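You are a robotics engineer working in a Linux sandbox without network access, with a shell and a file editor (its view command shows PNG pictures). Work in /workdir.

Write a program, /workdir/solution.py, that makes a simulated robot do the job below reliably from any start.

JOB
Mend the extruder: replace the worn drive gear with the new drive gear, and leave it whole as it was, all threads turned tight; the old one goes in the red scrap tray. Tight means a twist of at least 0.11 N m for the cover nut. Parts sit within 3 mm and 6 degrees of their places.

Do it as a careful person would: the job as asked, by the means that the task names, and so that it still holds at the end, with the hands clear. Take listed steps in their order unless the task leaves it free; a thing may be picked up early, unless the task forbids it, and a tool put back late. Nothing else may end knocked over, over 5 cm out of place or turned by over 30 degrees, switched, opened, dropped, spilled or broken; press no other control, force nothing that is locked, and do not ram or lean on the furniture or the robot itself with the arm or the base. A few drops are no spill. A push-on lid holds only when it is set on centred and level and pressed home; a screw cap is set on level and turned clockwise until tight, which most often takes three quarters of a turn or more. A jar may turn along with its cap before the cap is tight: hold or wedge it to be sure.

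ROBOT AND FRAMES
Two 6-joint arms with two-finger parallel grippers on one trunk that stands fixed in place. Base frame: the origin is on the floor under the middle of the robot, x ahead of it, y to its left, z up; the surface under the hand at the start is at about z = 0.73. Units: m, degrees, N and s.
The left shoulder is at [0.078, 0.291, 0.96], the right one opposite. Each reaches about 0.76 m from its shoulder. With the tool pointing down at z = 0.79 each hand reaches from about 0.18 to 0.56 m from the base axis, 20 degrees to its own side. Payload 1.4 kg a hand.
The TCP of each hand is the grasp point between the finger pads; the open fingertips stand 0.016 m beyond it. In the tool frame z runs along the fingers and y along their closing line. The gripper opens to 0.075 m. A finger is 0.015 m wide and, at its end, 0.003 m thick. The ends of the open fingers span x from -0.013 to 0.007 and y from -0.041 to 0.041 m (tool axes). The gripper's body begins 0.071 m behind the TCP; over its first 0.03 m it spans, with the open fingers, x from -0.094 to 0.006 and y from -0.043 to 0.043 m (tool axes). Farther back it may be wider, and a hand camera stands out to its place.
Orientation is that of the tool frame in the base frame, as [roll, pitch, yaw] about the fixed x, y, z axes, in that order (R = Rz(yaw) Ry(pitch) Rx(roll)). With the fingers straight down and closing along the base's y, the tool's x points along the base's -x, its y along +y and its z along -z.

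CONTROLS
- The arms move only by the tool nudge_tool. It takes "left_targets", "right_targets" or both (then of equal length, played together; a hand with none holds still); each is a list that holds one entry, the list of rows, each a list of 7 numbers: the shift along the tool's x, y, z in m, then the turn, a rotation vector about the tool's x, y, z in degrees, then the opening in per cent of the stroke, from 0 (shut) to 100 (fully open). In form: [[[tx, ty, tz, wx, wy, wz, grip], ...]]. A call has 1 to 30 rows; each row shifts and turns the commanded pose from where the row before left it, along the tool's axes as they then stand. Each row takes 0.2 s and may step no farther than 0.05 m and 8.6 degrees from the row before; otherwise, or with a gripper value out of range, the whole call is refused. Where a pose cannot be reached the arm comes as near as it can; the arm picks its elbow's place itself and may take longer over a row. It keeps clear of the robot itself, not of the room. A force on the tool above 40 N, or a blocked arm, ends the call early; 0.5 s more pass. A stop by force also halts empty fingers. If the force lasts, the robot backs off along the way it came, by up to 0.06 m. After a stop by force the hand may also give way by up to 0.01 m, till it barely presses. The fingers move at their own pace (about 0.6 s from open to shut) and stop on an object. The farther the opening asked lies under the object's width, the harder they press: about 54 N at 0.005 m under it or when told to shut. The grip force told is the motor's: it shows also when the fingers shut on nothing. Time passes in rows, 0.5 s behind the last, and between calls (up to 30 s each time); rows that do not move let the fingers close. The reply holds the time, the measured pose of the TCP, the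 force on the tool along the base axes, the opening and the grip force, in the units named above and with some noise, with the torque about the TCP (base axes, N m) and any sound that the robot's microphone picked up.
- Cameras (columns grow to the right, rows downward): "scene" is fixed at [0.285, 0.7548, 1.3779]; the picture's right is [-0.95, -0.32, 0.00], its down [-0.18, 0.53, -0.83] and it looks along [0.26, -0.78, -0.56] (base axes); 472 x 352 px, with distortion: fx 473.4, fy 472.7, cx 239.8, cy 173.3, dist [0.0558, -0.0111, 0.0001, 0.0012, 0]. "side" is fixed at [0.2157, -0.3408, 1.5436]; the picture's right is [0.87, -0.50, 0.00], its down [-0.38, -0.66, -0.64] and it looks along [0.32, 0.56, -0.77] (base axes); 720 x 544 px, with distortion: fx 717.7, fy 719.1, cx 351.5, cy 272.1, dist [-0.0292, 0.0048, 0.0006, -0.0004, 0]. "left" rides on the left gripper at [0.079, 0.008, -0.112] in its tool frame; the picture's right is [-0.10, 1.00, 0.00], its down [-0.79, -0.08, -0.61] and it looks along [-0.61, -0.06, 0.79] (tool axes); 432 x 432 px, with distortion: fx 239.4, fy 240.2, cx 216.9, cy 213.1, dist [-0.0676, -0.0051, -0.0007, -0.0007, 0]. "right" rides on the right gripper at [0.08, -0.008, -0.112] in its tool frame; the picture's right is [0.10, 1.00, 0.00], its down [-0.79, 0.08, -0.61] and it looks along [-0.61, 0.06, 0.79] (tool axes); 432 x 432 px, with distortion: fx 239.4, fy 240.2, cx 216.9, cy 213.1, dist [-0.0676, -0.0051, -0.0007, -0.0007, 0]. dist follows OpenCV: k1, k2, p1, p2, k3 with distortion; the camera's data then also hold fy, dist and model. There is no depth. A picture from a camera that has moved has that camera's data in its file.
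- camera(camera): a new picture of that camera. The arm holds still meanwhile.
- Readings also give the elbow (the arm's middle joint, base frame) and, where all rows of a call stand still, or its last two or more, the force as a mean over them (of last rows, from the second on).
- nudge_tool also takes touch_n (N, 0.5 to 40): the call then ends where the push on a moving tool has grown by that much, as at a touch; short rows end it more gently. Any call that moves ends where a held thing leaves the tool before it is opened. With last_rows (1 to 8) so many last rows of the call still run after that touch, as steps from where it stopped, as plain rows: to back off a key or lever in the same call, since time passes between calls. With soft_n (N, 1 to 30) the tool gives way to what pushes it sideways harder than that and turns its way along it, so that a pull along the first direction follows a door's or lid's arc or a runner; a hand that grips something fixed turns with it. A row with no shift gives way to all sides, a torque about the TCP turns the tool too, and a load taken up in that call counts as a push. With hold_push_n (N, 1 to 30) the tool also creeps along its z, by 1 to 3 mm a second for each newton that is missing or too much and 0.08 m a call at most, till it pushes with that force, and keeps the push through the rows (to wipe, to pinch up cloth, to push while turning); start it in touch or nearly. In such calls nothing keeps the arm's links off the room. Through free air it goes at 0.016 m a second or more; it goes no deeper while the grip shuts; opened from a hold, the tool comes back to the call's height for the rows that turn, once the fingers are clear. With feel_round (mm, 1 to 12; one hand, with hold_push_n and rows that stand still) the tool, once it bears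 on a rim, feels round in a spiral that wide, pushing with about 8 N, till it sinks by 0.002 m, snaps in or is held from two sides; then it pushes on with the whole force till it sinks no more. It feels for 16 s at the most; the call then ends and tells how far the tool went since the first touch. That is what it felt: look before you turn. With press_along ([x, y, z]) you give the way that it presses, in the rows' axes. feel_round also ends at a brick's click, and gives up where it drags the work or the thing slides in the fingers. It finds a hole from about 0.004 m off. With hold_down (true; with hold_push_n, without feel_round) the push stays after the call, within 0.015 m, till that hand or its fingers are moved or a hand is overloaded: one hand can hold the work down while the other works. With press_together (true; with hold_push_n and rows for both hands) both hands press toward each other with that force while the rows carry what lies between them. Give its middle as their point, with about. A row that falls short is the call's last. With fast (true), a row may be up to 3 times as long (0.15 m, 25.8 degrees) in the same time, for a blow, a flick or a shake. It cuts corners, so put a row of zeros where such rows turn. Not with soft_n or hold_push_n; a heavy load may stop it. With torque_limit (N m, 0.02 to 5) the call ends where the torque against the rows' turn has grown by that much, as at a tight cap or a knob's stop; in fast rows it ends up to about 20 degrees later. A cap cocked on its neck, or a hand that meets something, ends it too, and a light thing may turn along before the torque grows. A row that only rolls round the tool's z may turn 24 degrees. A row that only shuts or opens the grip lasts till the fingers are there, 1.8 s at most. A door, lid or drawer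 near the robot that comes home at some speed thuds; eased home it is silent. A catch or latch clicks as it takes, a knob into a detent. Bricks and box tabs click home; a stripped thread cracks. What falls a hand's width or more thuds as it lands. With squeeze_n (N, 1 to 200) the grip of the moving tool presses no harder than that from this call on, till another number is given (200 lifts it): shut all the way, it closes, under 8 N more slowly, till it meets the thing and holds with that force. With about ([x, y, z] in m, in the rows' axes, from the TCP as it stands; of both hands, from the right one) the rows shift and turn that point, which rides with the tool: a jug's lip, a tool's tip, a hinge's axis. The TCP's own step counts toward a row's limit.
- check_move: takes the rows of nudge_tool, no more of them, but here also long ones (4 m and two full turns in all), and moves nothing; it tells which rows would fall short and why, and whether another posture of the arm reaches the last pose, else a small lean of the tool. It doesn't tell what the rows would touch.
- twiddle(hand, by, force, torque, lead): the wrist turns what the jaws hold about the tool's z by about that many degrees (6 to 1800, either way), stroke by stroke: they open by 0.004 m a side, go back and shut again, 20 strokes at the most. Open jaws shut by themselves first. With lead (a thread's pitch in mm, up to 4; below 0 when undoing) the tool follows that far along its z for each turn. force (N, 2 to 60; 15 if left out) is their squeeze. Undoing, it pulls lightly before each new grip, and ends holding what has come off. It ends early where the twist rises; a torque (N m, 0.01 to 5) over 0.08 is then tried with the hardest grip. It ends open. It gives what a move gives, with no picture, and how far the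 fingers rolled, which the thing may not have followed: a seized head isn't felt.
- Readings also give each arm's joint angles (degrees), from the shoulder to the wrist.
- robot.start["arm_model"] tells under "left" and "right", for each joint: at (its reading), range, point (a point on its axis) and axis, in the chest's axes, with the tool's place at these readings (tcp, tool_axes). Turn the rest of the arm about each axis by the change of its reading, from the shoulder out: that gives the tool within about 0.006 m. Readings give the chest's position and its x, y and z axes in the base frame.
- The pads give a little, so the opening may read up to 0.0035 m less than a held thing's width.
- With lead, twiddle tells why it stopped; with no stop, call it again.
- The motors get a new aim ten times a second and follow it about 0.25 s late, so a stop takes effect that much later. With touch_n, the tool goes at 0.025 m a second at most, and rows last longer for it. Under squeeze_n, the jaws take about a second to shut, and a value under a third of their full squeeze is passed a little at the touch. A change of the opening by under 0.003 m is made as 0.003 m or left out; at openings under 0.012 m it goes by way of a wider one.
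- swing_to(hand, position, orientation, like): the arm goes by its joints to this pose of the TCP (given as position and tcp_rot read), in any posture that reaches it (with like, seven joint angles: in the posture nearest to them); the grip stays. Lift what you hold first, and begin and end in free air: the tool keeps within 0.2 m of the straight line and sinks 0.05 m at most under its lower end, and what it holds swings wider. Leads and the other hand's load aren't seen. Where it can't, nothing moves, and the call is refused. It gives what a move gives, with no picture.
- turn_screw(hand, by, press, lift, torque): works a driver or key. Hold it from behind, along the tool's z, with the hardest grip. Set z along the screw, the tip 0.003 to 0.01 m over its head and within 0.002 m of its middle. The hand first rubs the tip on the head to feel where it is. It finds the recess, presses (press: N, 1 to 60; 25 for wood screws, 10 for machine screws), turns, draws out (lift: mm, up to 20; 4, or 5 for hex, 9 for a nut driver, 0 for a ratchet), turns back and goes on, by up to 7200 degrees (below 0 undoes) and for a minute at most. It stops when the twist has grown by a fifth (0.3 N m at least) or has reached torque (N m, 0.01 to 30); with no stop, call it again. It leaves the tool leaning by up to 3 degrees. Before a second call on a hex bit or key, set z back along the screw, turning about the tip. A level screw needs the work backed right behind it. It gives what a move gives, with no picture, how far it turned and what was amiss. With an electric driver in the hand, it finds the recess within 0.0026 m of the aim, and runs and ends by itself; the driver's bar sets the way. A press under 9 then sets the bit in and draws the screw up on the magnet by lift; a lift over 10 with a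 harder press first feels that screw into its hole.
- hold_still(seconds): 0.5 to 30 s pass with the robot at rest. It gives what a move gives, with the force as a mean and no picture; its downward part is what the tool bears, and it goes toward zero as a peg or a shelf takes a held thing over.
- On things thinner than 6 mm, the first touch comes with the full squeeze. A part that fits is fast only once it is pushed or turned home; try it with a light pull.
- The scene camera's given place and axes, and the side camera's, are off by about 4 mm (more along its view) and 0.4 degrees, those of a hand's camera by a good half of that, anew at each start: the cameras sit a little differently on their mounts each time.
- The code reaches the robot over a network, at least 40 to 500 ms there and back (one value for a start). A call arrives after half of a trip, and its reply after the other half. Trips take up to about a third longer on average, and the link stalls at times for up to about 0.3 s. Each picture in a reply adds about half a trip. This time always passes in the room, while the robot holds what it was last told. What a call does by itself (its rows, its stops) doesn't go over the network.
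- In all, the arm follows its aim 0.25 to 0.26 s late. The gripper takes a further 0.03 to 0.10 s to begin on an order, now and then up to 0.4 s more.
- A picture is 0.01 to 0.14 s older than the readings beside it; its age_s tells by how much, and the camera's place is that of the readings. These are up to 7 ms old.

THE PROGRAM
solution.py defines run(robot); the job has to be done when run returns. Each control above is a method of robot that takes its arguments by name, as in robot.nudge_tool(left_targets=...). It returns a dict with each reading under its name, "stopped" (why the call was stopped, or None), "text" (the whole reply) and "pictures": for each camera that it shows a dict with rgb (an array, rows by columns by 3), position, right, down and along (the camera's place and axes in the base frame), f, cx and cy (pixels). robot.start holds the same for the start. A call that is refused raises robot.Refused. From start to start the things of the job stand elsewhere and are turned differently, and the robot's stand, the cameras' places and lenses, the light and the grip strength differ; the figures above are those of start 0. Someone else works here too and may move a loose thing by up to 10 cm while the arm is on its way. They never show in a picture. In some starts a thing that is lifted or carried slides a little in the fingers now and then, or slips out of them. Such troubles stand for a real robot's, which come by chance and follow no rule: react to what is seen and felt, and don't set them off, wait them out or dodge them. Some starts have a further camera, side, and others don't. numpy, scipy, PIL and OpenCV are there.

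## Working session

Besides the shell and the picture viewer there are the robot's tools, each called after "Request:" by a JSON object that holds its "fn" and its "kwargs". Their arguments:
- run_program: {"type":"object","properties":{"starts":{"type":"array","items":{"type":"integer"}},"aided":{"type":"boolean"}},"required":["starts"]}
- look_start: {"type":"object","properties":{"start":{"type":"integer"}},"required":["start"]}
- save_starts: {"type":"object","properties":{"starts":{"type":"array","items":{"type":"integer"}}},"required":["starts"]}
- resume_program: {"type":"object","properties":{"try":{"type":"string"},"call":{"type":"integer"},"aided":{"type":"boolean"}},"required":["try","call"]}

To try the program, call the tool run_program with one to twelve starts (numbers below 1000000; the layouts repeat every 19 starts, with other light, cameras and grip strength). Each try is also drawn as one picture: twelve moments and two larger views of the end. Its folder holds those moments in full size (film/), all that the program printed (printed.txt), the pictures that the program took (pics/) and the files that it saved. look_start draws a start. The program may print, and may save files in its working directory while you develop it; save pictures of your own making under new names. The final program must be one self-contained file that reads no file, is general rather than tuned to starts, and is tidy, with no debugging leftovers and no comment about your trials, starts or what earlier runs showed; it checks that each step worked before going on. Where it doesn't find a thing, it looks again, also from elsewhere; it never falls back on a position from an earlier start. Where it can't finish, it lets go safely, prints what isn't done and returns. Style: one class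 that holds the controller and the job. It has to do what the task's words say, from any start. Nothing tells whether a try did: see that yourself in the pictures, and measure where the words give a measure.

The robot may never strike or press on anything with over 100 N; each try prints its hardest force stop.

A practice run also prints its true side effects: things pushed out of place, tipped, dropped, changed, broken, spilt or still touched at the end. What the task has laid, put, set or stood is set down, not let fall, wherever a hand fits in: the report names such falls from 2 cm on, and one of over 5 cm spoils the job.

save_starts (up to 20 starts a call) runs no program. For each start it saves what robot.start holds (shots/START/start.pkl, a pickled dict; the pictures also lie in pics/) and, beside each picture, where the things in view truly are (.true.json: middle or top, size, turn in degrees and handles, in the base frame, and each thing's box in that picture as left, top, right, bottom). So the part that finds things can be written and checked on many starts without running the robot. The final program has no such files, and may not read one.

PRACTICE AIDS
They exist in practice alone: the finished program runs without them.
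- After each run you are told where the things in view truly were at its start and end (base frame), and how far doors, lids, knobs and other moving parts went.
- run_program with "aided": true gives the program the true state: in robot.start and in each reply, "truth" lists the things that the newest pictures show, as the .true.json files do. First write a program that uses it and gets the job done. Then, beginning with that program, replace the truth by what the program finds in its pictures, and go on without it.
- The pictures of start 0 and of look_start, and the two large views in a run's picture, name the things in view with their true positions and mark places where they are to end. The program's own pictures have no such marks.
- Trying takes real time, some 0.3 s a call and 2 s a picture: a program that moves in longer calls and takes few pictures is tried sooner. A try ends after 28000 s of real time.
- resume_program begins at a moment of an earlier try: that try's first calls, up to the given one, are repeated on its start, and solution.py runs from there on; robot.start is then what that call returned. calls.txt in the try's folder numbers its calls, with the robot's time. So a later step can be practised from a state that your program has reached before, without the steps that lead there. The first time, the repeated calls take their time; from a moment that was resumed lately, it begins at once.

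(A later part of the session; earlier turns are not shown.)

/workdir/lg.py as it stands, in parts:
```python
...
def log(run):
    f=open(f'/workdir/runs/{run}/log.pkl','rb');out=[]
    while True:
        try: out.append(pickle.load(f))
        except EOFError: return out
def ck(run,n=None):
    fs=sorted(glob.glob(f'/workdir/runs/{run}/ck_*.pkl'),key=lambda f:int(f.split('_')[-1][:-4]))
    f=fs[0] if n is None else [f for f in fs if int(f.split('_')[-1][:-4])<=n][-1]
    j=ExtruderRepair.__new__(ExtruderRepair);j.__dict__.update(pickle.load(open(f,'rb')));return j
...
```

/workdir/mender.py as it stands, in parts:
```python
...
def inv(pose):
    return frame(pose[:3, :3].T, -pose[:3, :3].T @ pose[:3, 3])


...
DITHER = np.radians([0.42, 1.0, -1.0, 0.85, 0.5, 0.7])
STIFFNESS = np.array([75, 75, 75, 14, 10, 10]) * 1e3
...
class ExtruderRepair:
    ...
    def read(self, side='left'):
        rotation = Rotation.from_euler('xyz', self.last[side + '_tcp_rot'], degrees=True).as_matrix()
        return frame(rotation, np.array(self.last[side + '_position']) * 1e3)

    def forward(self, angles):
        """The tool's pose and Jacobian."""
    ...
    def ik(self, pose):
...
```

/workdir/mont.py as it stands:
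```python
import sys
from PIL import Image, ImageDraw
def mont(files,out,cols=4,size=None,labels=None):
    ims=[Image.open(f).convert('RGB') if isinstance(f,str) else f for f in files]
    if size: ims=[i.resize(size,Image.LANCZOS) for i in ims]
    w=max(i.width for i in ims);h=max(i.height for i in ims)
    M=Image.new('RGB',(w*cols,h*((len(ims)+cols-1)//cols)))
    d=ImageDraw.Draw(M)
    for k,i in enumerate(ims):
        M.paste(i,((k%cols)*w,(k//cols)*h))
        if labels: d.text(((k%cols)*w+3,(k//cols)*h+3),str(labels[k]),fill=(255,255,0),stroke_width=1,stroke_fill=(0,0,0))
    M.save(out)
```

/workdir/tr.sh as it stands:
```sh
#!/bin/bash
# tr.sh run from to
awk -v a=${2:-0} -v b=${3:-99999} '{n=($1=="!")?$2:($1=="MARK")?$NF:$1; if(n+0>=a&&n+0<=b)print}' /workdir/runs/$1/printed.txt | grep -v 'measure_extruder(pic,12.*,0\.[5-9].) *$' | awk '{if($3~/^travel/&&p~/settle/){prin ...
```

```bash
cd /workdir; ./tr.sh 028_start0 135 243
```

```text
MARK put_on cover call 135
 135 422 put_on(cover)
 135 422 fetch(cover)
 136 429 travel(<-26.0 179.8 -16.8 y1 t20>,62.00) -> <-26.0 180.6 -16.4 y1 t20> w61.6 g0 F[ 0.2 -0.8 -0.4] Mz0.01
 137 429 measure_loose(pic,cover,24,0.10) -> True [507.3 307.6 743.1]<-23.0 179.9 -63.7 y91 t0> q1.00 TRUE [500. 308. 743.] y1 t0 body [525. 130. 780.] t0
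 138 433 settle(<-26.5 179.8 -45.0 y1 t20>) -> <-26.9 179.6 -45.3 y1 t20> w61.6 g0 F[-0.7 -0.1 0.5] Mz0.01
 139 433 measure_loose(pic,cover,8,0.10) -> True [507.8 307.5 743.1]<-22.5 179.8 -63.7 y91 t0> q1.00 TRUE [500. 308. 743.] y1 t0 body [525. 130. 780.] t0
 140 436 close_on(cover,<-22.5 179.8 -63.7 y91 t0>) -> True <-26.7 179.8 -45.2 y1 t20> w43.1 g54 F[ 0.1 -0.6 0.2] Mz0.01 part<-22.5 179.9 -63.7 y91 t0> held[ 2.3 0. 18.8] q1.00
 141 436 measure_loose(pic,cover,5,0.10) -> True [507.9 307.5 743.1]<-22.4 179.8 -63.6 y91 t0> q1.00 TRUE [500. 307. 743.] y1 t0 body [525. 130. 780.] t0
 141 436 insert(cover,-90)
 142 443 travel(<0.1 4.3 62.0 y-90 t20>) -> <0.3 4.1 63.2 y-90 t20> w43.1 g54 F[ 2.3 -0.6 -0.1] Mz0.03 part<0.3 -0.3 44.8 y-0 t0> held[ 2.2 -0.1 18.8] q1.00
 143 443 follow_load(pic,cover) -> held[ 2.1 -0.1 18.6] raw[ 2.3 -0. 18.1] q0.98
 143 443 look() -> pic <1.2 5.4 61.5 y-91 t20> w43.1 g54 F[ 2.3 -0.6 -0.1] Mz0.03 part<0.7 1.0 43.3 y-1 t2> held[ 2.1 -0.1 18.6] q0.98 rest[ 0.9 1.3 -1.8 0.2 1.3 -0.7] TRUE [526. 131. 849.] y-90 t1 body [525. 
 144 447 settle(<-0.1 4.1 44.7 y-90 t19>) -> <-0.8 3.8 41.7 y-90 t19> w43.1 g53 F[ 0.6 -0.9 -0.4] Mz-0.03 part<-0.8 -0.3 23.5 y-0 t0> held[ 2.1 -0.1 18.6] q0.98
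 145 447 follow_load(pic,cover) -> held[ 2.1 -0.1 18.5] raw[ 2.3 -0.1 18.2] q0.96
 145 447 look() -> pic <-1.3 3.1 41.6 y-90 t19> w43.1 g53 F[ 0.6 -0.9 -0.4] Mz-0.03 part<-1.4 -0.9 23.4 y-0 t0> held[ 2.1 -0.1 18.5] q0.96 rest[ 0.4 0.6 -1.9 0.2 1.3 -0.8] TRUE [524. 129. 830.] y-89 t1 body [5
 146 451 settle(<-0.1 4.0 44.7 y-90 t19>) -> <-0.1 4.4 45.9 y-90 t19> w43.0 g52 F[-0.2 -0.3 0.7] Mz0.00 part<-0.1 0.4 27.7 y-0 t0> held[ 2.1 -0.1 18.5] q0.96
 147 451 follow_load(pic,cover) -> held[ 3.3 -0. 21. ] raw[ 3.3 -0. 21. ] q0.99
 147 451 look() -> pic <-0.2 4.1 45.9 y-90 t19> w43.0 g52 F[-0.2 -0.3 0.7] Mz0.00 part<-0.1 0.5 25.0 y-0 t1> held[ 3.3 -0. 21. ] q0.99 rest[ 0.3 0.3 -1.8 0.6 1.3 -1. ] TRUE [525. 130. 831.] y-89 t1 body [525
 148 455 settle(<-0.0 3.9 47.4 y-90 t19>) -> <-0.4 3.7 47.4 y-90 t19> w43.0 g53 F[-1.3 1.1 0.3] Mz0.00 part<-0.4 -0.2 26.5 y-0 t0> held[ 3.3 -0. 21. ] q0.99
 149 455 follow_load(pic,cover) -> held[ 3.3 -0. 21. ] raw[ 3.3 -0. 21.1] q0.98
 149 455 look() -> pic <-0.6 3.3 46.7 y-90 t19> w43.0 g53 F[-1.3 1.1 0.3] Mz0.00 part<-0.5 -0.5 25.7 y0 t0> held[ 3.3 -0. 21. ] q0.98 rest[ 0.2 -0. -2.5 0.7 1.2 -0.8] TRUE [525. 130. 833.] y-89 t1 body [525
 150 458 settle(<-0.1 3.9 47.4 y-90 t19>) -> <-0.3 3.5 48.0 y-90 t19> w43.0 g52 F[-1.3 0.8 -0.3] Mz-0.02 part<-0.2 -0.4 27.1 y0 t0> held[ 3.3 -0. 21. ] q0.98
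 151 458 follow_load(pic,cover) -> held[ 3.3 -0. 21. ] raw[ 3.3 -0. 21.1] q0.98
 151 458 look() -> pic <0.1 3.8 48.3 y-90 t19> w43.0 g52 F[-1.3 0.8 -0.3] Mz-0.02 part<0.2 -0.1 27.4 y0 t0> held[ 3.3 -0. 21. ] q0.98 rest[ 0.5 0.3 -2.2 0.8 1.2 -0.8] TRUE [525. 130. 834.] y-89 t0 body [525.
 152 464 glide(<-0.0 3.9 35.4 y-90 t19>,1.20,0) -> <-0.3 4.8 34.0 y-90 t19> w43.0 g52 F[-0.2 0.5 -0.1] Mz0.01 part<-0.4 0.9 13.1 y0 t0> held[ 3.3 -0. 21. ] q0.98
 153 464 follow_load(pic,cover) -> held[ 3.3 -0. 21. ] raw[ 3.3 -0. 21. ] q0.98
 153 464 look() -> pic <-0.7 4.0 33.5 y-90 t19> w43.0 g52 F[-0.2 0.5 -0.1] Mz0.01 part<-0.9 0.4 12.5 y-0 t1> held[ 3.3 -0. 21. ] q0.98 rest[ 0.2 -0.5 -2.7 1.5 1.6 -0.9] TRUE [524. 131. 820.] y-89 t0 body [525
 154 468 glide(<-0.0 3.9 20.9 y-90 t19>,2,1.50) -> <-0.9 4.2 18.5 y-90 t19> w43.0 g52 F[-0.9 -0.1 0.8] Mz-0.01 part<-1.0 0.4 -2.4 y-0 t0> held[ 3.3 -0. 21. ] q0.98
 155 468 follow_load(pic,cover) -> held[ 3.3 -0. 21. ] raw[ 3.3 -0. 21.1] q0.97
 155 468 look() -> pic <-0.9 3.7 18.8 y-90 t19> w43.0 g52 F[-0.9 -0.1 0.8] Mz-0.01 part<-0.8 0.1 -2.2 y0 t1> held[ 3.3 -0. 21. ] q0.97 rest[ 0.2 -1. -2.4 2.1 1.2 -0.8] TRUE [524. 131. 805.] y-89 t0 body [525.
 155 468 let_go(seat,10)
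MARK put_on cover nut 1 call 156
 156 471 put_on(cover nut 1)
 156 471 fetch(cover nut 1)
 157 478 travel(<-162.3 61.5 -25.6 y-20 t20>,41.00) -> <-161.9 61.9 -25.3 y-20 t20> w41.0 g0 F[ 0.1 -0.2 0.1] Mz0.00
 158 478 measure_loose(pic,cover nut 1,24,0.10) -> True [370.8 187.1 733.1]<-159.7 59.6 -73.6 y-6 t0> q0.83 TRUE [369. 188. 737.] y-46 t0 body [525. 130. 780.] t0
 159 482 settle(<-163.0 60.8 -53.6 y-20 t20>) -> <-162.3 60.6 -53.6 y-20 t20> w41.0 g0 F[ 0.6 -0.5 0. ] Mz0.03
 160 482 measure_loose(pic,cover nut 1,8,0.10) -> True [371.2 187.4 733.1]<-159.3 59.9 -73.6 y-6 t0> q0.76 TRUE [369. 188. 737.] y-46 t0 body [525. 130. 780.] t0
 161 484 close_on(cover nut 1,<-159.3 59.9 -73.6 y-6 t0>) -> True <-162.3 60.5 -53.6 y-20 t20> w21.4 g54 F[0.8 1.3 0.1] Mz0.01 part<-159.5 59.5 -73.6 y-6 t0> held[ 4. 0. 19.8] q0.76
 162 484 measure_loose(pic,cover nut 1,5,0.10) -> True [371.1 187.1 733.2]<-159.4 59.6 -73.6 y-6 t0> q0.80 TRUE [369. 187. 737.] y-46 t0 body [525. 130. 780.] t0
 162 484 screw_on(cover nut 1)
 162 484 stroke_range(cover nut 1) -> (-100,70) 
 162 484 insert(cover nut 1,-15.08)
 163 491 travel(<-3.0 35.6 56.5 y-15 t20>) -> <-3.1 36.3 57.3 y-15 t20> w21.4 g53 F[-0.9 0.2 -0.4] Mz0.01 part<-0.1 35.7 37.3 y-1 t0> held[ 4. 0.1 19.8] q0.80
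 164 491 follow_load(pic,cover nut 1) -> held[ 3.6 0.1 19.7] raw[ 3.6 0.1 19.8] q0.71
 164 491 look() -> pic <-2.1 33.9 58.5 y-16 t19> w21.4 g53 F[-0.9 0.2 -0.4] Mz0.01 part<0.9 33.5 38.7 y-2 t0> held[ 3.6 0.1 19.7] q0.71 rest[ 1. -2.4 1.3 1. 0.9 -0.5] TRUE [527. 163. 844.] y-41 t0 body [5
 165 495 settle(<-3.0 35.5 39.3 y-15 t19>) -> <-3.2 35.0 39.0 y-15 t19> w21.4 g53 F[ 0.3 -0.9 0.3] Mz0.02 part<-0.3 34.5 19.2 y-1 t0> held[ 3.6 0.1 19.7] q0.71
 166 495 follow_load(pic,cover nut 1) -> held[ 3.7 0. 19.7] raw[ 3.8 0.1 19.4] q0.72
 166 495 look() -> pic <-2.8 34.8 38.3 y-15 t19> w21.4 g53 F[ 0.3 -0.9 0.3] Mz0.02 part<0.1 34.1 18.5 y-2 t1> held[ 3.7 0. 19.7] q0.72 rest[ 1.4 -2.7 0.5 0.8 0.9 -0.8] TRUE [526. 164. 824.] y-41 t0 body [5
 167 499 settle(<-2.9 35.4 39.3 y-15 t19>) -> <-2.1 35.1 40.2 y-15 t19> w21.4 g53 F[ 0.9 0.3 -0.1] Mz0.01 part<0.9 34.6 20.4 y-1 t0> held[ 3.7 0. 19.7] q0.72
 168 499 follow_load(pic,cover nut 1) -> held[ 3.7 0.1 19.7] raw[ 3.7 0.1 19.5] q0.82
 168 499 look() -> pic <-2.2 34.9 40.6 y-15 t19> w21.4 g53 F[ 0.9 0.3 -0.1] Mz0.01 part<0.8 34.5 20.8 y-1 t0> held[ 3.7 0.1 19.7] q0.82 rest[ 1.3 -2.9 0.9 0.8 0.9 -0.9] TRUE [526. 164. 826.] y-40 t0 body [5
 169 503 settle(<-2.9 35.4 39.3 y-15 t19>) -> <-3.6 35.2 38.0 y-15 t19> w21.4 g53 F[-0.3 -0.1 0.1] Mz0.02 part<-0.7 34.8 18.2 y-1 t0> held[ 3.7 0.1 19.7] q0.82
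 170 503 follow_load(pic,cover nut 1) -> held[ 3.7 0.1 19.6] raw[ 4. 0.2 19.2] q0.80
 170 503 look() -> pic <-3.6 35.4 37.7 y-15 t19> w21.4 g53 F[-0.3 -0.1 0.1] Mz0.02 part<-0.9 35.1 17.9 y-1 t0> held[ 3.7 0.1 19.6] q0.80 rest[ 1.3 -2.7 0.5 0.7 0.9 -0.8] TRUE [525. 165. 824.] y-40 t1 body [
 171 507 settle(<-2.9 35.4 39.2 y-15 t19>) -> <-2.4 35.6 40.4 y-15 t19> w21.4 g52 F[-0.6 0.7 -0.2] Mz0.02 part<0.5 35.2 20.7 y-1 t0> held[ 3.7 0.1 19.6] q0.80
 172 507 follow_load(pic,cover nut 1) -> held[ 3.7 0.1 19.6] raw[ 3.7 0.1 19.6] q0.77
 172 507 look() -> pic <-2.3 36.0 40.5 y-15 t19> w21.4 g52 F[-0.6 0.7 -0.2] Mz0.02 part<0.6 35.6 20.7 y-1 t0> held[ 3.7 0.1 19.6] q0.77 rest[ 1.3 -2.3 0.6 0.8 0.9 -0.7] TRUE [526. 165. 826.] y-40 t0 body [5
 173 511 glide(<-2.8 35.4 32.2 y-15 t19>,1.20,1.50) -> <-3.9 34.8 34.6 y-15 t19> w21.4 g53 F[ 2.9 -0.6 2.1] Mz-0.03 part<-1.0 34.3 14.8 y-1 t0> held[ 3.7 0.1 19.6] q0.77
 174 511 follow_load(pic,cover nut 1) -> held[ 3.9 0.1 19.6] raw[ 4.2 0.2 19. ] q0.76
 174 511 look() -> pic <-3.4 35.3 33.3 y-14 t20> w21.4 g53 F[ 2.9 -0.6 2.1] Mz-0.03 part<-0.6 34.6 13.6 y-1 t1> held[ 3.9 0.1 19.6] q0.76 rest[ 1.7 -1.8 -0.6 0. 0.6 -0.2] TRUE [525. 165. 820.] y-40 t0 body 
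 176 520 stroke(cover nut 1,70,-15.00,4.00) -> True <-0.7 35.9 33.7 y-15 t21> w21.5 g42 F[ 2.9 -0.3 1.4] Mz0.05
 177 521 close_on(cover nut 1,<0.0 35.0 12.1 y0 t0>) -> True <-1.0 36.1 33.1 y-15 t21> w21.4 g54 F[0.9 0.5 0.8] Mz0.04 part<0.2 35.8 12.1 y-0 t0> held[ 6.2 0. 20.1] q0.76
 178 521 look() -> pic <-2.4 35.7 31.7 y-15 t21> w21.4 g54 F[0.9 0.5 0.8] Mz0.04 rest[ 0.4 -2.2 -2. -0.6 0.1 -0.1]
 178 521 pull(cover nut 1,6)
 179 524 glide(<-2.4 35.7 37.7 y-15 t21>) -> <-2.9 35.6 31.8 y-15 t21> w21.4 g54 F[ 0. -1.4 -2.7] Mz0.02 part<-0.6 35.0 12.1 y-0 t0> held[ 4.8 0. 19.2] q0.76
 180 524 follow_load(pic,cover nut 1) -> held[ 4.7 0.2 19.2] raw[ 4.8 0.2 19. ] q0.77
 180 524 look() -> pic <-2.3 35.4 31.7 y-15 t21> w21.4 g54 F[ 0. -1.4 -2.7] Mz0.02 part<0.3 35.0 12.2 y-8 t1> held[ 4.7 0.2 19.2] q0.77 rest[ 1. -2.4 -2. -0.4 -0.3 -0.2] TRUE [526. 165. 820.] y162 t1 body [5
 181 528 glide(<-2.4 35.7 31.7 y-15 t21>) -> <-3.3 36.0 31.3 y-15 t21> w21.4 g54 F[ 0.7 -0.1 0.3] Mz-0.01 part<-0.8 35.6 11.7 y-8 t1> held[ 4.7 0.2 19.2] q0.77
 181 528 pull(cover nut 1,6) -> False 
 182 532 stroke(cover nut 1,70,-100,4.14) -> True <1.3 36.7 33.9 y-100 t20> w21.2 g33 F[-5.6 0. 0.2] Mz0.07
 183 537 stroke(cover nut 1,70,-100,3.77) -> True <1.7 35.1 34.8 y-100 t20> w21.4 g45 F[-4.4 0.6 -0.5] Mz0.02
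 184 542 stroke(cover nut 1,70,-100,3.41) -> True <2.2 37.1 33.5 y-100 t20> w21.0 g36 F[-2.5 0. 0.8] Mz0.07
 185 547 stroke(cover nut 1,70,-100,3.04) -> True <2.2 35.7 33.6 y-100 t20> w21.4 g41 F[-5.2 0. 0.2] Mz0.07
 186 552 stroke(cover nut 1,70,-100,2.68) -> True <2.1 35.4 33.3 y-100 t20> w21.4 g40 F[-5.3 0.3 0.6] Mz0.05
 187 558 stroke(cover nut 1,70,-100,2.31) -> True <2.2 35.4 32.8 y-100 t20> w21.4 g32 F[-1. 0.4 -0.5] Mz-0.04
 188 563 stroke(cover nut 1,70,-100,1.95) -> True <2.0 35.1 32.6 y-100 t20> w21.5 g42 F[-3.9 0.3 0.9] Mz0.03
 189 568 stroke(cover nut 1,70,-100,1.58) -> True <1.9 36.6 31.2 y-100 t20> w21.0 g36 F[-5.2 1. -1.1] Mz0.00
 190 573 stroke(cover nut 1,70,-100,1.22) -> True <2.7 35.1 32.8 y-100 t20> w21.4 g42 F[4.1 0.3 2.3] Mz0.04
 191 578 stroke(cover nut 1,70,-100,0.86) -> True <1.9 36.2 31.0 y-100 t20> w21.0 g36 F[-4. -0.6 -0.3] Mz0.08
 192 583 stroke(cover nut 1,70,-100,0.49) -> True <2.9 35.1 31.8 y-100 t21> w21.5 g42 F[ 2.6 -1.3 -0.1] Mz0.03
 193 588 stroke(cover nut 1,70,-100,0.13) -> True <3.6 37.0 30.3 y-100 t20> w21.2 g33 F[-2.5 -0.5 0.3] Mz0.03
 ! 194 stopped in row 16 (left hand): the torque grew by the amount asked; the commanded pose is now the measured one stopped in row 16 (left hand): the torque grew by the amount asked; the commanded pose is no
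 194 592 stroke(cover nut 1,70,-100,0.00) -> False <-1.2 34.4 29.2 y-22 t20> w21.0 g32 F[-0.7 0.2 -0.1] Mz-0.14
 194 592 tighten(cover nut 1,-100)
 201 603 tighten(cover nut 1,-100) -> True 
 201 603 let_go(seat,10)
MARK put_on cover nut 2 call 202
 202 605 put_on(cover nut 2)
 202 605 fetch(cover nut 2)
 203 612 travel(<-161.8 -14.1 -24.5 y-31 t20>,41.00) -> <-159.4 -14.5 -26.2 y-30 t20> w40.9 g0 F[ 0.2 -0.3 0.6] Mz0.01
 204 612 measure_loose(pic,cover nut 2,24,0.10) -> True [371.5 112. 734.3]<-159.1 -15.5 -72.5 y-20 t0> q0.80 TRUE [368. 113. 737.] y0 t0 body [525. 130. 780.] t0
 205 616 settle(<-162.1 -13.7 -52.5 y-31 t20>) -> <-161.1 -13.5 -53.1 y-31 t20> w40.9 g0 F[-0.5 1.3 0.3] Mz0.01
 206 616 measure_loose(pic,cover nut 2,8,0.10) -> True [371.3 112.5 734.3]<-159.3 -15.1 -72.4 y-19 t0> q0.69 TRUE [368. 113. 737.] y0 t0 body [525. 130. 780.] t0
 207 618 close_on(cover nut 2,<-159.3 -15.1 -72.4 y-19 t0>) -> True <-161.2 -13.6 -53.0 y-31 t20> w21.4 g53 F[-0.3 -0.1 0.1] Mz0.00 part<-159.1 -14.8 -72.4 y-19 t0> held[ 4.4 0. 19.1] q0.69
 208 618 measure_loose(pic,cover nut 2,5,0.10) -> True [371.7 112.4 734.3]<-158.9 -15.1 -72.4 y-20 t0> q0.70 TRUE [369. 114. 737.] y1 t1 body [525. 130. 780.] t0
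 208 618 screw_on(cover nut 2)
 208 618 stroke_range(cover nut 2) -> (-105,55) 
 208 618 insert(cover nut 2,-25.08)
 209 625 travel(<-2.4 -33.8 55.9 y-25 t20>) -> <-2.3 -32.4 57.8 y-25 t20> w21.4 g53 F[-1. 0.7 -0.3] Mz-0.02 part<0.2 -33.7 38.4 y-14 t0> held[ 4.1 -0.1 19.2] q0.70
 210 625 follow_load(pic,cover nut 2) -> held[ 3.5 0.1 19.2] raw[ 3.4 0.1 19.4] q0.75
 210 625 look() -> pic <-2.4 -32.9 57.2 y-24 t20> w21.4 g53 F[-1. 0.7 -0.3] Mz-0.02 part<0.7 -33.9 37.9 y-13 t1> held[ 3.5 0.1 19.2] q0.75 rest[-0.1 -0.4 -0.7 0.5 -0. 1. ] TRUE [527. 95. 844.] y6 t1 body 
 211 630 settle(<-2.6 -33.9 38.8 y-25 t19>) -> <-2.7 -33.4 39.0 y-25 t19> w21.4 g53 F[ 0.1 -0.5 0.1] Mz0.05 part<-0.2 -34.5 19.7 y-14 t0> held[ 3.5 0.1 19.2] q0.75
 212 630 follow_load(pic,cover nut 2) -> held[ 3.4 0.2 19.2] raw[ 3.2 0.2 19.5] q0.67
 212 630 look() -> pic <-1.9 -34.0 39.1 y-25 t18> w21.4 g53 F[ 0.1 -0.5 0.1] Mz0.05 part<0.6 -34.9 19.8 y-13 t1> held[ 3.4 0.2 19.2] q0.67 rest[ 0.7 -1.1 -0.6 1.1 0.5 1.6] TRUE [526. 94. 825.] y5 t1 body [
 213 634 settle(<-2.6 -33.9 38.8 y-25 t18>) -> <-2.4 -34.0 39.9 y-25 t18> w21.4 g53 F[-1.5 0. -0.5] Mz-0.02 part<0.2 -35.1 20.6 y-14 t0> held[ 3.4 0.2 19.2] q0.67
 214 634 follow_load(pic,cover nut 2) -> held[ 3. 0.4 19.1] raw[ 3.1 0.4 18.9] q0.72
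 214 634 look() -> pic <-2.5 -34.7 40.1 y-25 t18> w21.4 g53 F[-1.5 0. -0.5] Mz-0.02 part<0.4 -35.7 21.0 y-13 t1> held[ 3. 0.4 19.1] q0.72 rest[ 0.6 -1.8 -0.4 1.5 0.8 1.4] TRUE [525. 94. 826.] y5 t1 body 
 215 637 settle(<-2.5 -34.0 38.7 y-25 t17>) -> <-1.5 -34.6 40.4 y-25 t17> w21.4 g53 F[-0.4 -0.2 0.5] Mz-0.03 part<1.0 -35.6 21.3 y-13 t0> held[ 3. 0.4 19.1] q0.72
 216 637 follow_load(pic,cover nut 2) -> held[ 3.4 0.2 19.2] raw[ 3.1 0.1 19.7] q0.76
 216 637 look() -> pic <-1.8 -34.3 40.1 y-25 t17> w21.4 g53 F[-0.4 -0.2 0.5] Mz-0.03 part<0.5 -35.5 20.7 y-14 t1> held[ 3.4 0.2 19.2] q0.76 rest[ 0.4 -1.6 -0.7 1.4 0.7 1.3] TRUE [526. 94. 827.] y5 t2 body 
 217 641 settle(<-2.6 -33.8 38.8 y-25 t18>) -> <-3.2 -33.2 33.6 y-25 t18> w21.4 g54 F[-1. 0.4 -1.4] Mz0.00 part<-0.7 -34.3 14.3 y-14 t0> held[ 3.4 0.2 19.2] q0.76
 218 641 follow_load(pic,cover nut 2) -> held[ 3. 0.3 19.3] raw[ 2.8 0.2 19.7] q0.77
 218 641 look() -> pic <-3.4 -33.7 33.4 y-25 t18> w21.4 g54 F[-1. 0.4 -1.4] Mz0.00 part<-0.5 -34.7 14.1 y-13 t1> held[ 3. 0.3 19.3] q0.77 rest[ 0.2 -2.1 -1. 1.7 0.6 1.4] TRUE [525. 95. 820.] y5 t0 body 
 219 645 glide(<-2.4 -34.0 31.9 y-25 t17>,1.20,1.50) -> <-1.9 -33.7 33.6 y-25 t17> w21.4 g54 F[0.4 0. 1.1] Mz0.02 part<0.7 -34.7 14.3 y-13 t0> held[ 3. 0.3 19.3] q0.77
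 220 645 follow_load(pic,cover nut 2) -> held[ 3.2 0.3 19.4] raw[ 3.1 0.3 19.5] q0.78
 220 645 look() -> pic <-3.9 -34.2 34.0 y-25 t17> w21.4 g54 F[0.4 0. 1.1] Mz0.02 part<-1.2 -35.0 14.6 y-13 t1> held[ 3.2 0.3 19.4] q0.78 rest[-1.9 -2.6 -0.6 2.1 -0.1 1.8] TRUE [526. 95. 821.] y5 t1 body [52
 222 652 follow_load(pic,cover nut 2) -> held[ 3.2 0.2 19.4] raw[ 3.1 0.1 19.5] q0.76
 222 652 look() -> pic <-3.3 -33.7 34.1 y-26 t18> w21.4 g53 F[-0.5 0. 1.4] Mz0.02 part<-0.7 -34.8 14.6 y-15 t0> held[ 3.2 0.2 19.4] q0.76 rest[-2.8 -3. -1. 2. -0.5 0.4] TRUE [527. 95. 821.] y5 t1 body 
 223 655 glide(<-2.6 -33.9 39.0 y-25 t17>) -> <-3.6 -33.5 35.7 y-25 t17> w21.4 g52 F[ 2.9 -1.4 -1.2] Mz0.00 part<-1.1 -34.7 16.1 y-14 t0> held[ 3.1 0.1 19.5] q0.76
 224 658 settle(<-2.6 -33.9 39.0 y-25 t17>) -> <-3.2 -34.2 41.5 y-25 t18> w21.4 g53 F[ 0.1 0.5 -0.3] Mz-0.01 part<-0.5 -35.4 22.0 y-13 t0> held[ 3.1 0.1 19.5] q0.76
 225 658 follow_load(pic,cover nut 2) -> held[ 2.5 0.5 19.3] raw[ 2.8 0.5 18.8] q0.70
 225 658 look() -> pic <-2.2 -32.4 41.7 y-26 t18> w21.4 g53 F[ 0.1 0.5 -0.3] Mz-0.01 part<0.9 -34.0 22.6 y-14 t3> held[ 2.5 0.5 19.3] q0.70 rest[-1.8 -1.2 -0.8 0.9 -0.1 -1. ] TRUE [528. 96. 828.] y6 t2 body 
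 226 662 settle(<-2.4 -34.1 38.8 y-25 t15>) -> <-2.2 -34.0 40.8 y-25 t15> w21.4 g53 F[ 0.1 0. -0.6] Mz0.00 part<0.2 -35.0 21.6 y-13 t0> held[ 2.5 0.5 19.3] q0.70
 227 662 follow_load(pic,cover nut 2) -> held[ 3.2 0.2 19.5] raw[ 3.1 0.2 19.7] q0.74
 227 662 look() -> pic <-1.9 -34.0 40.7 y-25 t15> w21.4 g53 F[ 0.1 0. -0.6] Mz0.00 part<-0.2 -34.9 21.0 y-13 t2> held[ 3.2 0.2 19.5] q0.74 rest[-1.5 -1.1 -0.9 1. 0.2 -0.9] TRUE [527. 95. 827.] y8 t4 body 
 228 666 settle(<-2.5 -33.9 39.0 y-25 t17>) -> <-4.6 -33.7 33.7 y-25 t17> w21.4 g53 F[-1.5 1.6 -0.1] Mz0.03 part<-2.3 -34.8 14.2 y-13 t1> held[ 3.2 0.2 19.5] q0.74
 229 666 follow_load(pic,cover nut 2) -> held[ 3. 0.2 19.4] raw[ 3. 0.2 19.4] q0.75
 229 666 look() -> pic <-3.4 -33.0 34.0 y-24 t17> w21.4 g53 F[-1.5 1.6 -0.1] Mz0.03 part<-0.9 -34.5 14.6 y-13 t1> held[ 3. 0.2 19.4] q0.75 rest[-0.3 -0.4 -0.7 -0.1 0. -0.4] TRUE [525. 95. 820.] y8 t1 body 
 230 670 settle(<-2.3 -33.9 39.0 y-25 t16>) -> <-1.1 -34.3 42.9 y-25 t17> w21.4 g53 F[-0.9 1.1 -0.1] Mz0.00 part<1.3 -35.4 23.5 y-13 t0> held[ 3. 0.2 19.4] q0.75
 231 670 follow_load(pic,cover nut 2) -> held[ 2.9 -0.1 19.5] raw[ 2.8 -0.1 19.6] q0.62
 231 670 look() -> pic <-2.5 -34.8 43.2 y-26 t17> w21.4 g53 F[-0.9 1.1 -0.1] Mz0.00 part<-0.0 -36.2 23.8 y-14 t1> held[ 2.9 -0.1 19.5] q0.62 rest[-1.6 -0.9 -0.4 -0.2 -0. -1.1] TRUE [527. 93. 829.] y7 t2 body 
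 232 675 glide(<-2.2 -33.9 32.0 y-25 t16>,1.20,1.50) -> <-3.6 -35.3 33.8 y-25 t15> w21.4 g54 F[ 0.3 -1. 1.5] Mz-0.03 part<-1.6 -36.4 14.3 y-14 t1> held[ 2.9 -0.1 19.5] q0.62
 233 675 follow_load(pic,cover nut 2) -> held[ 2.6 0. 19.5] raw[ 2.2 -0. 20.2] q0.81
 233 675 look() -> pic <-3.7 -32.5 34.2 y-25 t16> w21.4 g54 F[ 0.3 -1. 1.5] Mz-0.03 part<-1.4 -34.4 14.7 y-13 t3> held[ 2.6 0. 19.5] q0.81 rest[-1.8 1.8 -0. -2.1 -0.1 -1.2] TRUE [525. 92. 820.] y8 t2 body
 235 682 follow_load(pic,cover nut 2) -> held[ 2.5 0. 19.6] raw[ 2.3 -0. 19.9] q0.79
 235 682 look() -> pic <-2.9 -33.8 33.2 y-25 t15> w21.4 g54 F[-1. -0.2 1.6] Mz-0.11 part<-0.7 -35.4 13.6 y-12 t2> held[ 2.5 0. 19.6] q0.79 rest[-2. 4. -0. -3.4 -0.4 -0.4] TRUE [526. 89. 819.] y9 t5 body
 237 690 stroke(cover nut 2,55,-25.00,4.00) -> True <1.6 -34.5 36.8 y-25 t21> w21.5 g46 F[ 3.9 -2.4 0.7] Mz0.07
 238 691 close_on(cover nut 2,<0.0 -35.0 12.1 y0 t0>) -> True <1.5 -34.1 36.2 y-25 t21> w21.5 g46 F[ 0.9 -0.3 1.1] Mz0.05 part<0.7 -33.5 12.1 y-0 t0> held[ 9.5 0. 22.2] q0.79
 239 691 look() -> pic <-1.5 -34.2 35.0 y-25 t20> w21.5 g46 F[ 0.9 -0.3 1.1] Mz0.05 rest[-5. 4. -1.3 -3.1 0.4 -0.2]
 239 691 pull(cover nut 2,6)
 240 695 glide(<-1.5 -34.2 41.0 y-25 t20>) -> <-1.5 -34.3 35.7 y-25 t20> w21.5 g46 F[-1. 0.6 -0.7] Mz0.05 part<-0.1 -35.1 12.8 y0 t0> held[ 6.2 -0.3 22.1] q0.79
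 241 695 follow_load(pic,cover nut 2) -> held[ 6.5 -0.4 21.8] raw[ 7. -0.3 20.8] q0.73
 241 695 look() -> pic <-1.2 -34.5 34.8 y-25 t19> w21.5 g46 F[-1. 0.6 -0.7] Mz0.05 part<-0.5 -35.2 12.1 y-16 t3> held[ 6.5 -0.4 21.8] q0.73 rest[-4.7 3.7 -2.1 -2.6 1.2 -0.3] TRUE [529. 91. 820.] y-146 t4 bo
 242 698 glide(<-1.5 -34.2 35.0 y-25 t20>) -> <-1.4 -33.6 35.8 y-24 t20> w21.5 g46 F[1. 0.4 0.3] Mz0.03 part<-0.4 -34.3 13.1 y-16 t2> held[ 6.5 -0.4 21.8] q0.73
 242 698 pull(cover nut 2,6) -> False 
 243 702 stroke(cover nut 2,55,-105,4.16) -> True <-4.5 -32.8 32.1 y-105 t20> w21.1 g33 F[-4.4 1.3 -0.5] Mz0.04
```

View /workdir/runs/028_start0/film.png

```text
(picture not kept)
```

```bash
cd /workdir; cat > t14.py <<'E'
from lg import *
L=log('028_start0');j=ck('028_start0',202)
for n,k,kw,r in L:
    if k=='nudge_tool' and 208<n<236:
        j.last=r;q=j.ik(j.read());rows=np.array(kw['left_targets'][0])
        print(n,len(rows),'%.1f'%r['clock'],np.degrees(q),np.array(r['left_ft_force']),np.array(r['left_moment']), j.read()[:3,3])
q=j.ik(j.read());J=j.forward(q)[1]
print(J*DITHER, J@DITHER)
print('stiff',np.linalg.inv(J[:3]@np.diag(1/STIFFNESS)@J[:3].T))
E
python3 t14.py; cat runs/028_start0/calls.txt | sed -n 205,232p | cut -c1-150
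```

```text
209 27 625.3 [23.68 50.22 60.09 52.09 90.   -0.3 ] [-1.   0.7 -0.3] [ 0.01  0.02 -0.02] [521.8  97.6 858.1]
211 13 629.6 [23.44 52.45 60.02 51.25 88.79 -1.41] [ 0.1 -0.5  0.1] [0.01 0.   0.05] [521.2  97.3 840. ]
213 12 633.5 [23.24 51.71 61.25 50.28 88.09 -1.69] [-1.5  0.  -0.5] [ 0.02 -0.02 -0.02] [520.8  97.4 840.8]
215 12 637.4 [22.95 52.94 58.84 52.3  87.39 -1.78] [-0.4 -0.2  0.5] [-0.02 -0.02 -0.03] [521.7  97.6 841.2]
217 12 641.4 [23.09 51.98 62.14 49.33 87.95 -1.83] [-1.   0.4 -1.4] [ 0.   -0.06  0.  ] [520.3  98.7 834.7]
219 9 644.7 [22.97 53.58 59.04 51.85 87.78 -1.86] [0.4 0.  1.1] [ 0.07 -0.11  0.02] [521.7  98.7 835. ]
221 27 651.7 [22.61 54.03 58.1  52.47 87.06 -2.31] [-0.5  0.   1.4] [ 0.12 -0.11  0.02] [523.2  99.7 835.4]
223 10 655.2 [22.52 54.72 56.4  54.14 87.12 -1.05] [ 2.9 -1.4 -1.2] [ 0.03 -0.02  0.  ] [522.9  99.8 837.1]
224 12 658.5 [22.57 54.05 56.35 54.34 87.15 -0.9 ] [ 0.1  0.5 -0.3] [-0.02  0.   -0.01] [523.4  99.1 842.9]
226 12 662.4 [23.01 57.57 49.76 59.75 88.33  0.59] [ 0.1  0.  -0.6] [-0.05 -0.02  0.  ] [523.1  97.5 842.2]
228 12 666.4 [23.17 54.57 57.07 53.74 88.57  0.65] [-1.5  1.6 -0.1] [-0.07 -0.03  0.03] [520.6  97.7 835.2]
230 12 670.2 [23.6  55.95 52.42 57.64 89.6   0.  ] [-0.9  1.1 -0.1] [0.01 0.01 0.  ] [522.8  96.4 844.1]
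232 17 675.1 [23.73 57.94 50.71 58.74 89.86  0.71] [ 0.3 -1.   1.5] [-0.07 -0.05 -0.03] [521.5  96.  834.8]
234 27 682.0 [24.62 61.83 43.48 63.92 91.69  1.  ] [-1.  -0.2  1.6] [-0.09 -0.07 -0.11] [522.2  92.6 833.9]
[[-1.52 -2.    3.98 -3.29  0.6  -0.21]
 [-3.39  0.92 -1.82  1.51  1.32 -0.49]
 [-0.   -8.49  4.43 -0.03  0.04 -0.01]
 [ 0.    0.01 -0.01  0.01  0.01 -0.  ]
 [ 0.    0.02 -0.02  0.01 -0.    0.  ]
 [-0.01  0.    0.   -0.    0.    0.01]] [-2.45 -1.96 -4.06  0.01  0.01  0.01]
stiff [[ 0.21 -0.02 -0.09]
 [-0.02  0.17  0.03]
 [-0.09  0.03  0.29]]
205 616.0 s nudge_tool
206 616.3 s camera
207 618.4 s nudge_tool
208 618.7 s camera
209 625.3 s nudge_tool
210 625.7 s camera
211 629.6 s nudge_tool
212 629.9 s camera
213 633.5 s nudge_tool
214 633.9 s camera
215 637.4 s nudge_tool
216 637.8 s camera
217 641.4 s nudge_tool
218 641.7 s camera
219 644.7 s nudge_tool
220 645.0 s camera
221 651.7 s nudge_tool
222 652.0 s camera
223 655.2 s nudge_tool
224 658.5 s nudge_tool
225 658.8 s camera
226 662.4 s nudge_tool
227 662.8 s camera
228 666.4 s nudge_tool
229 666.7 s camera
230 670.2 s nudge_tool
231 670.5 s camera
232 675.1 s nudge_tool
```

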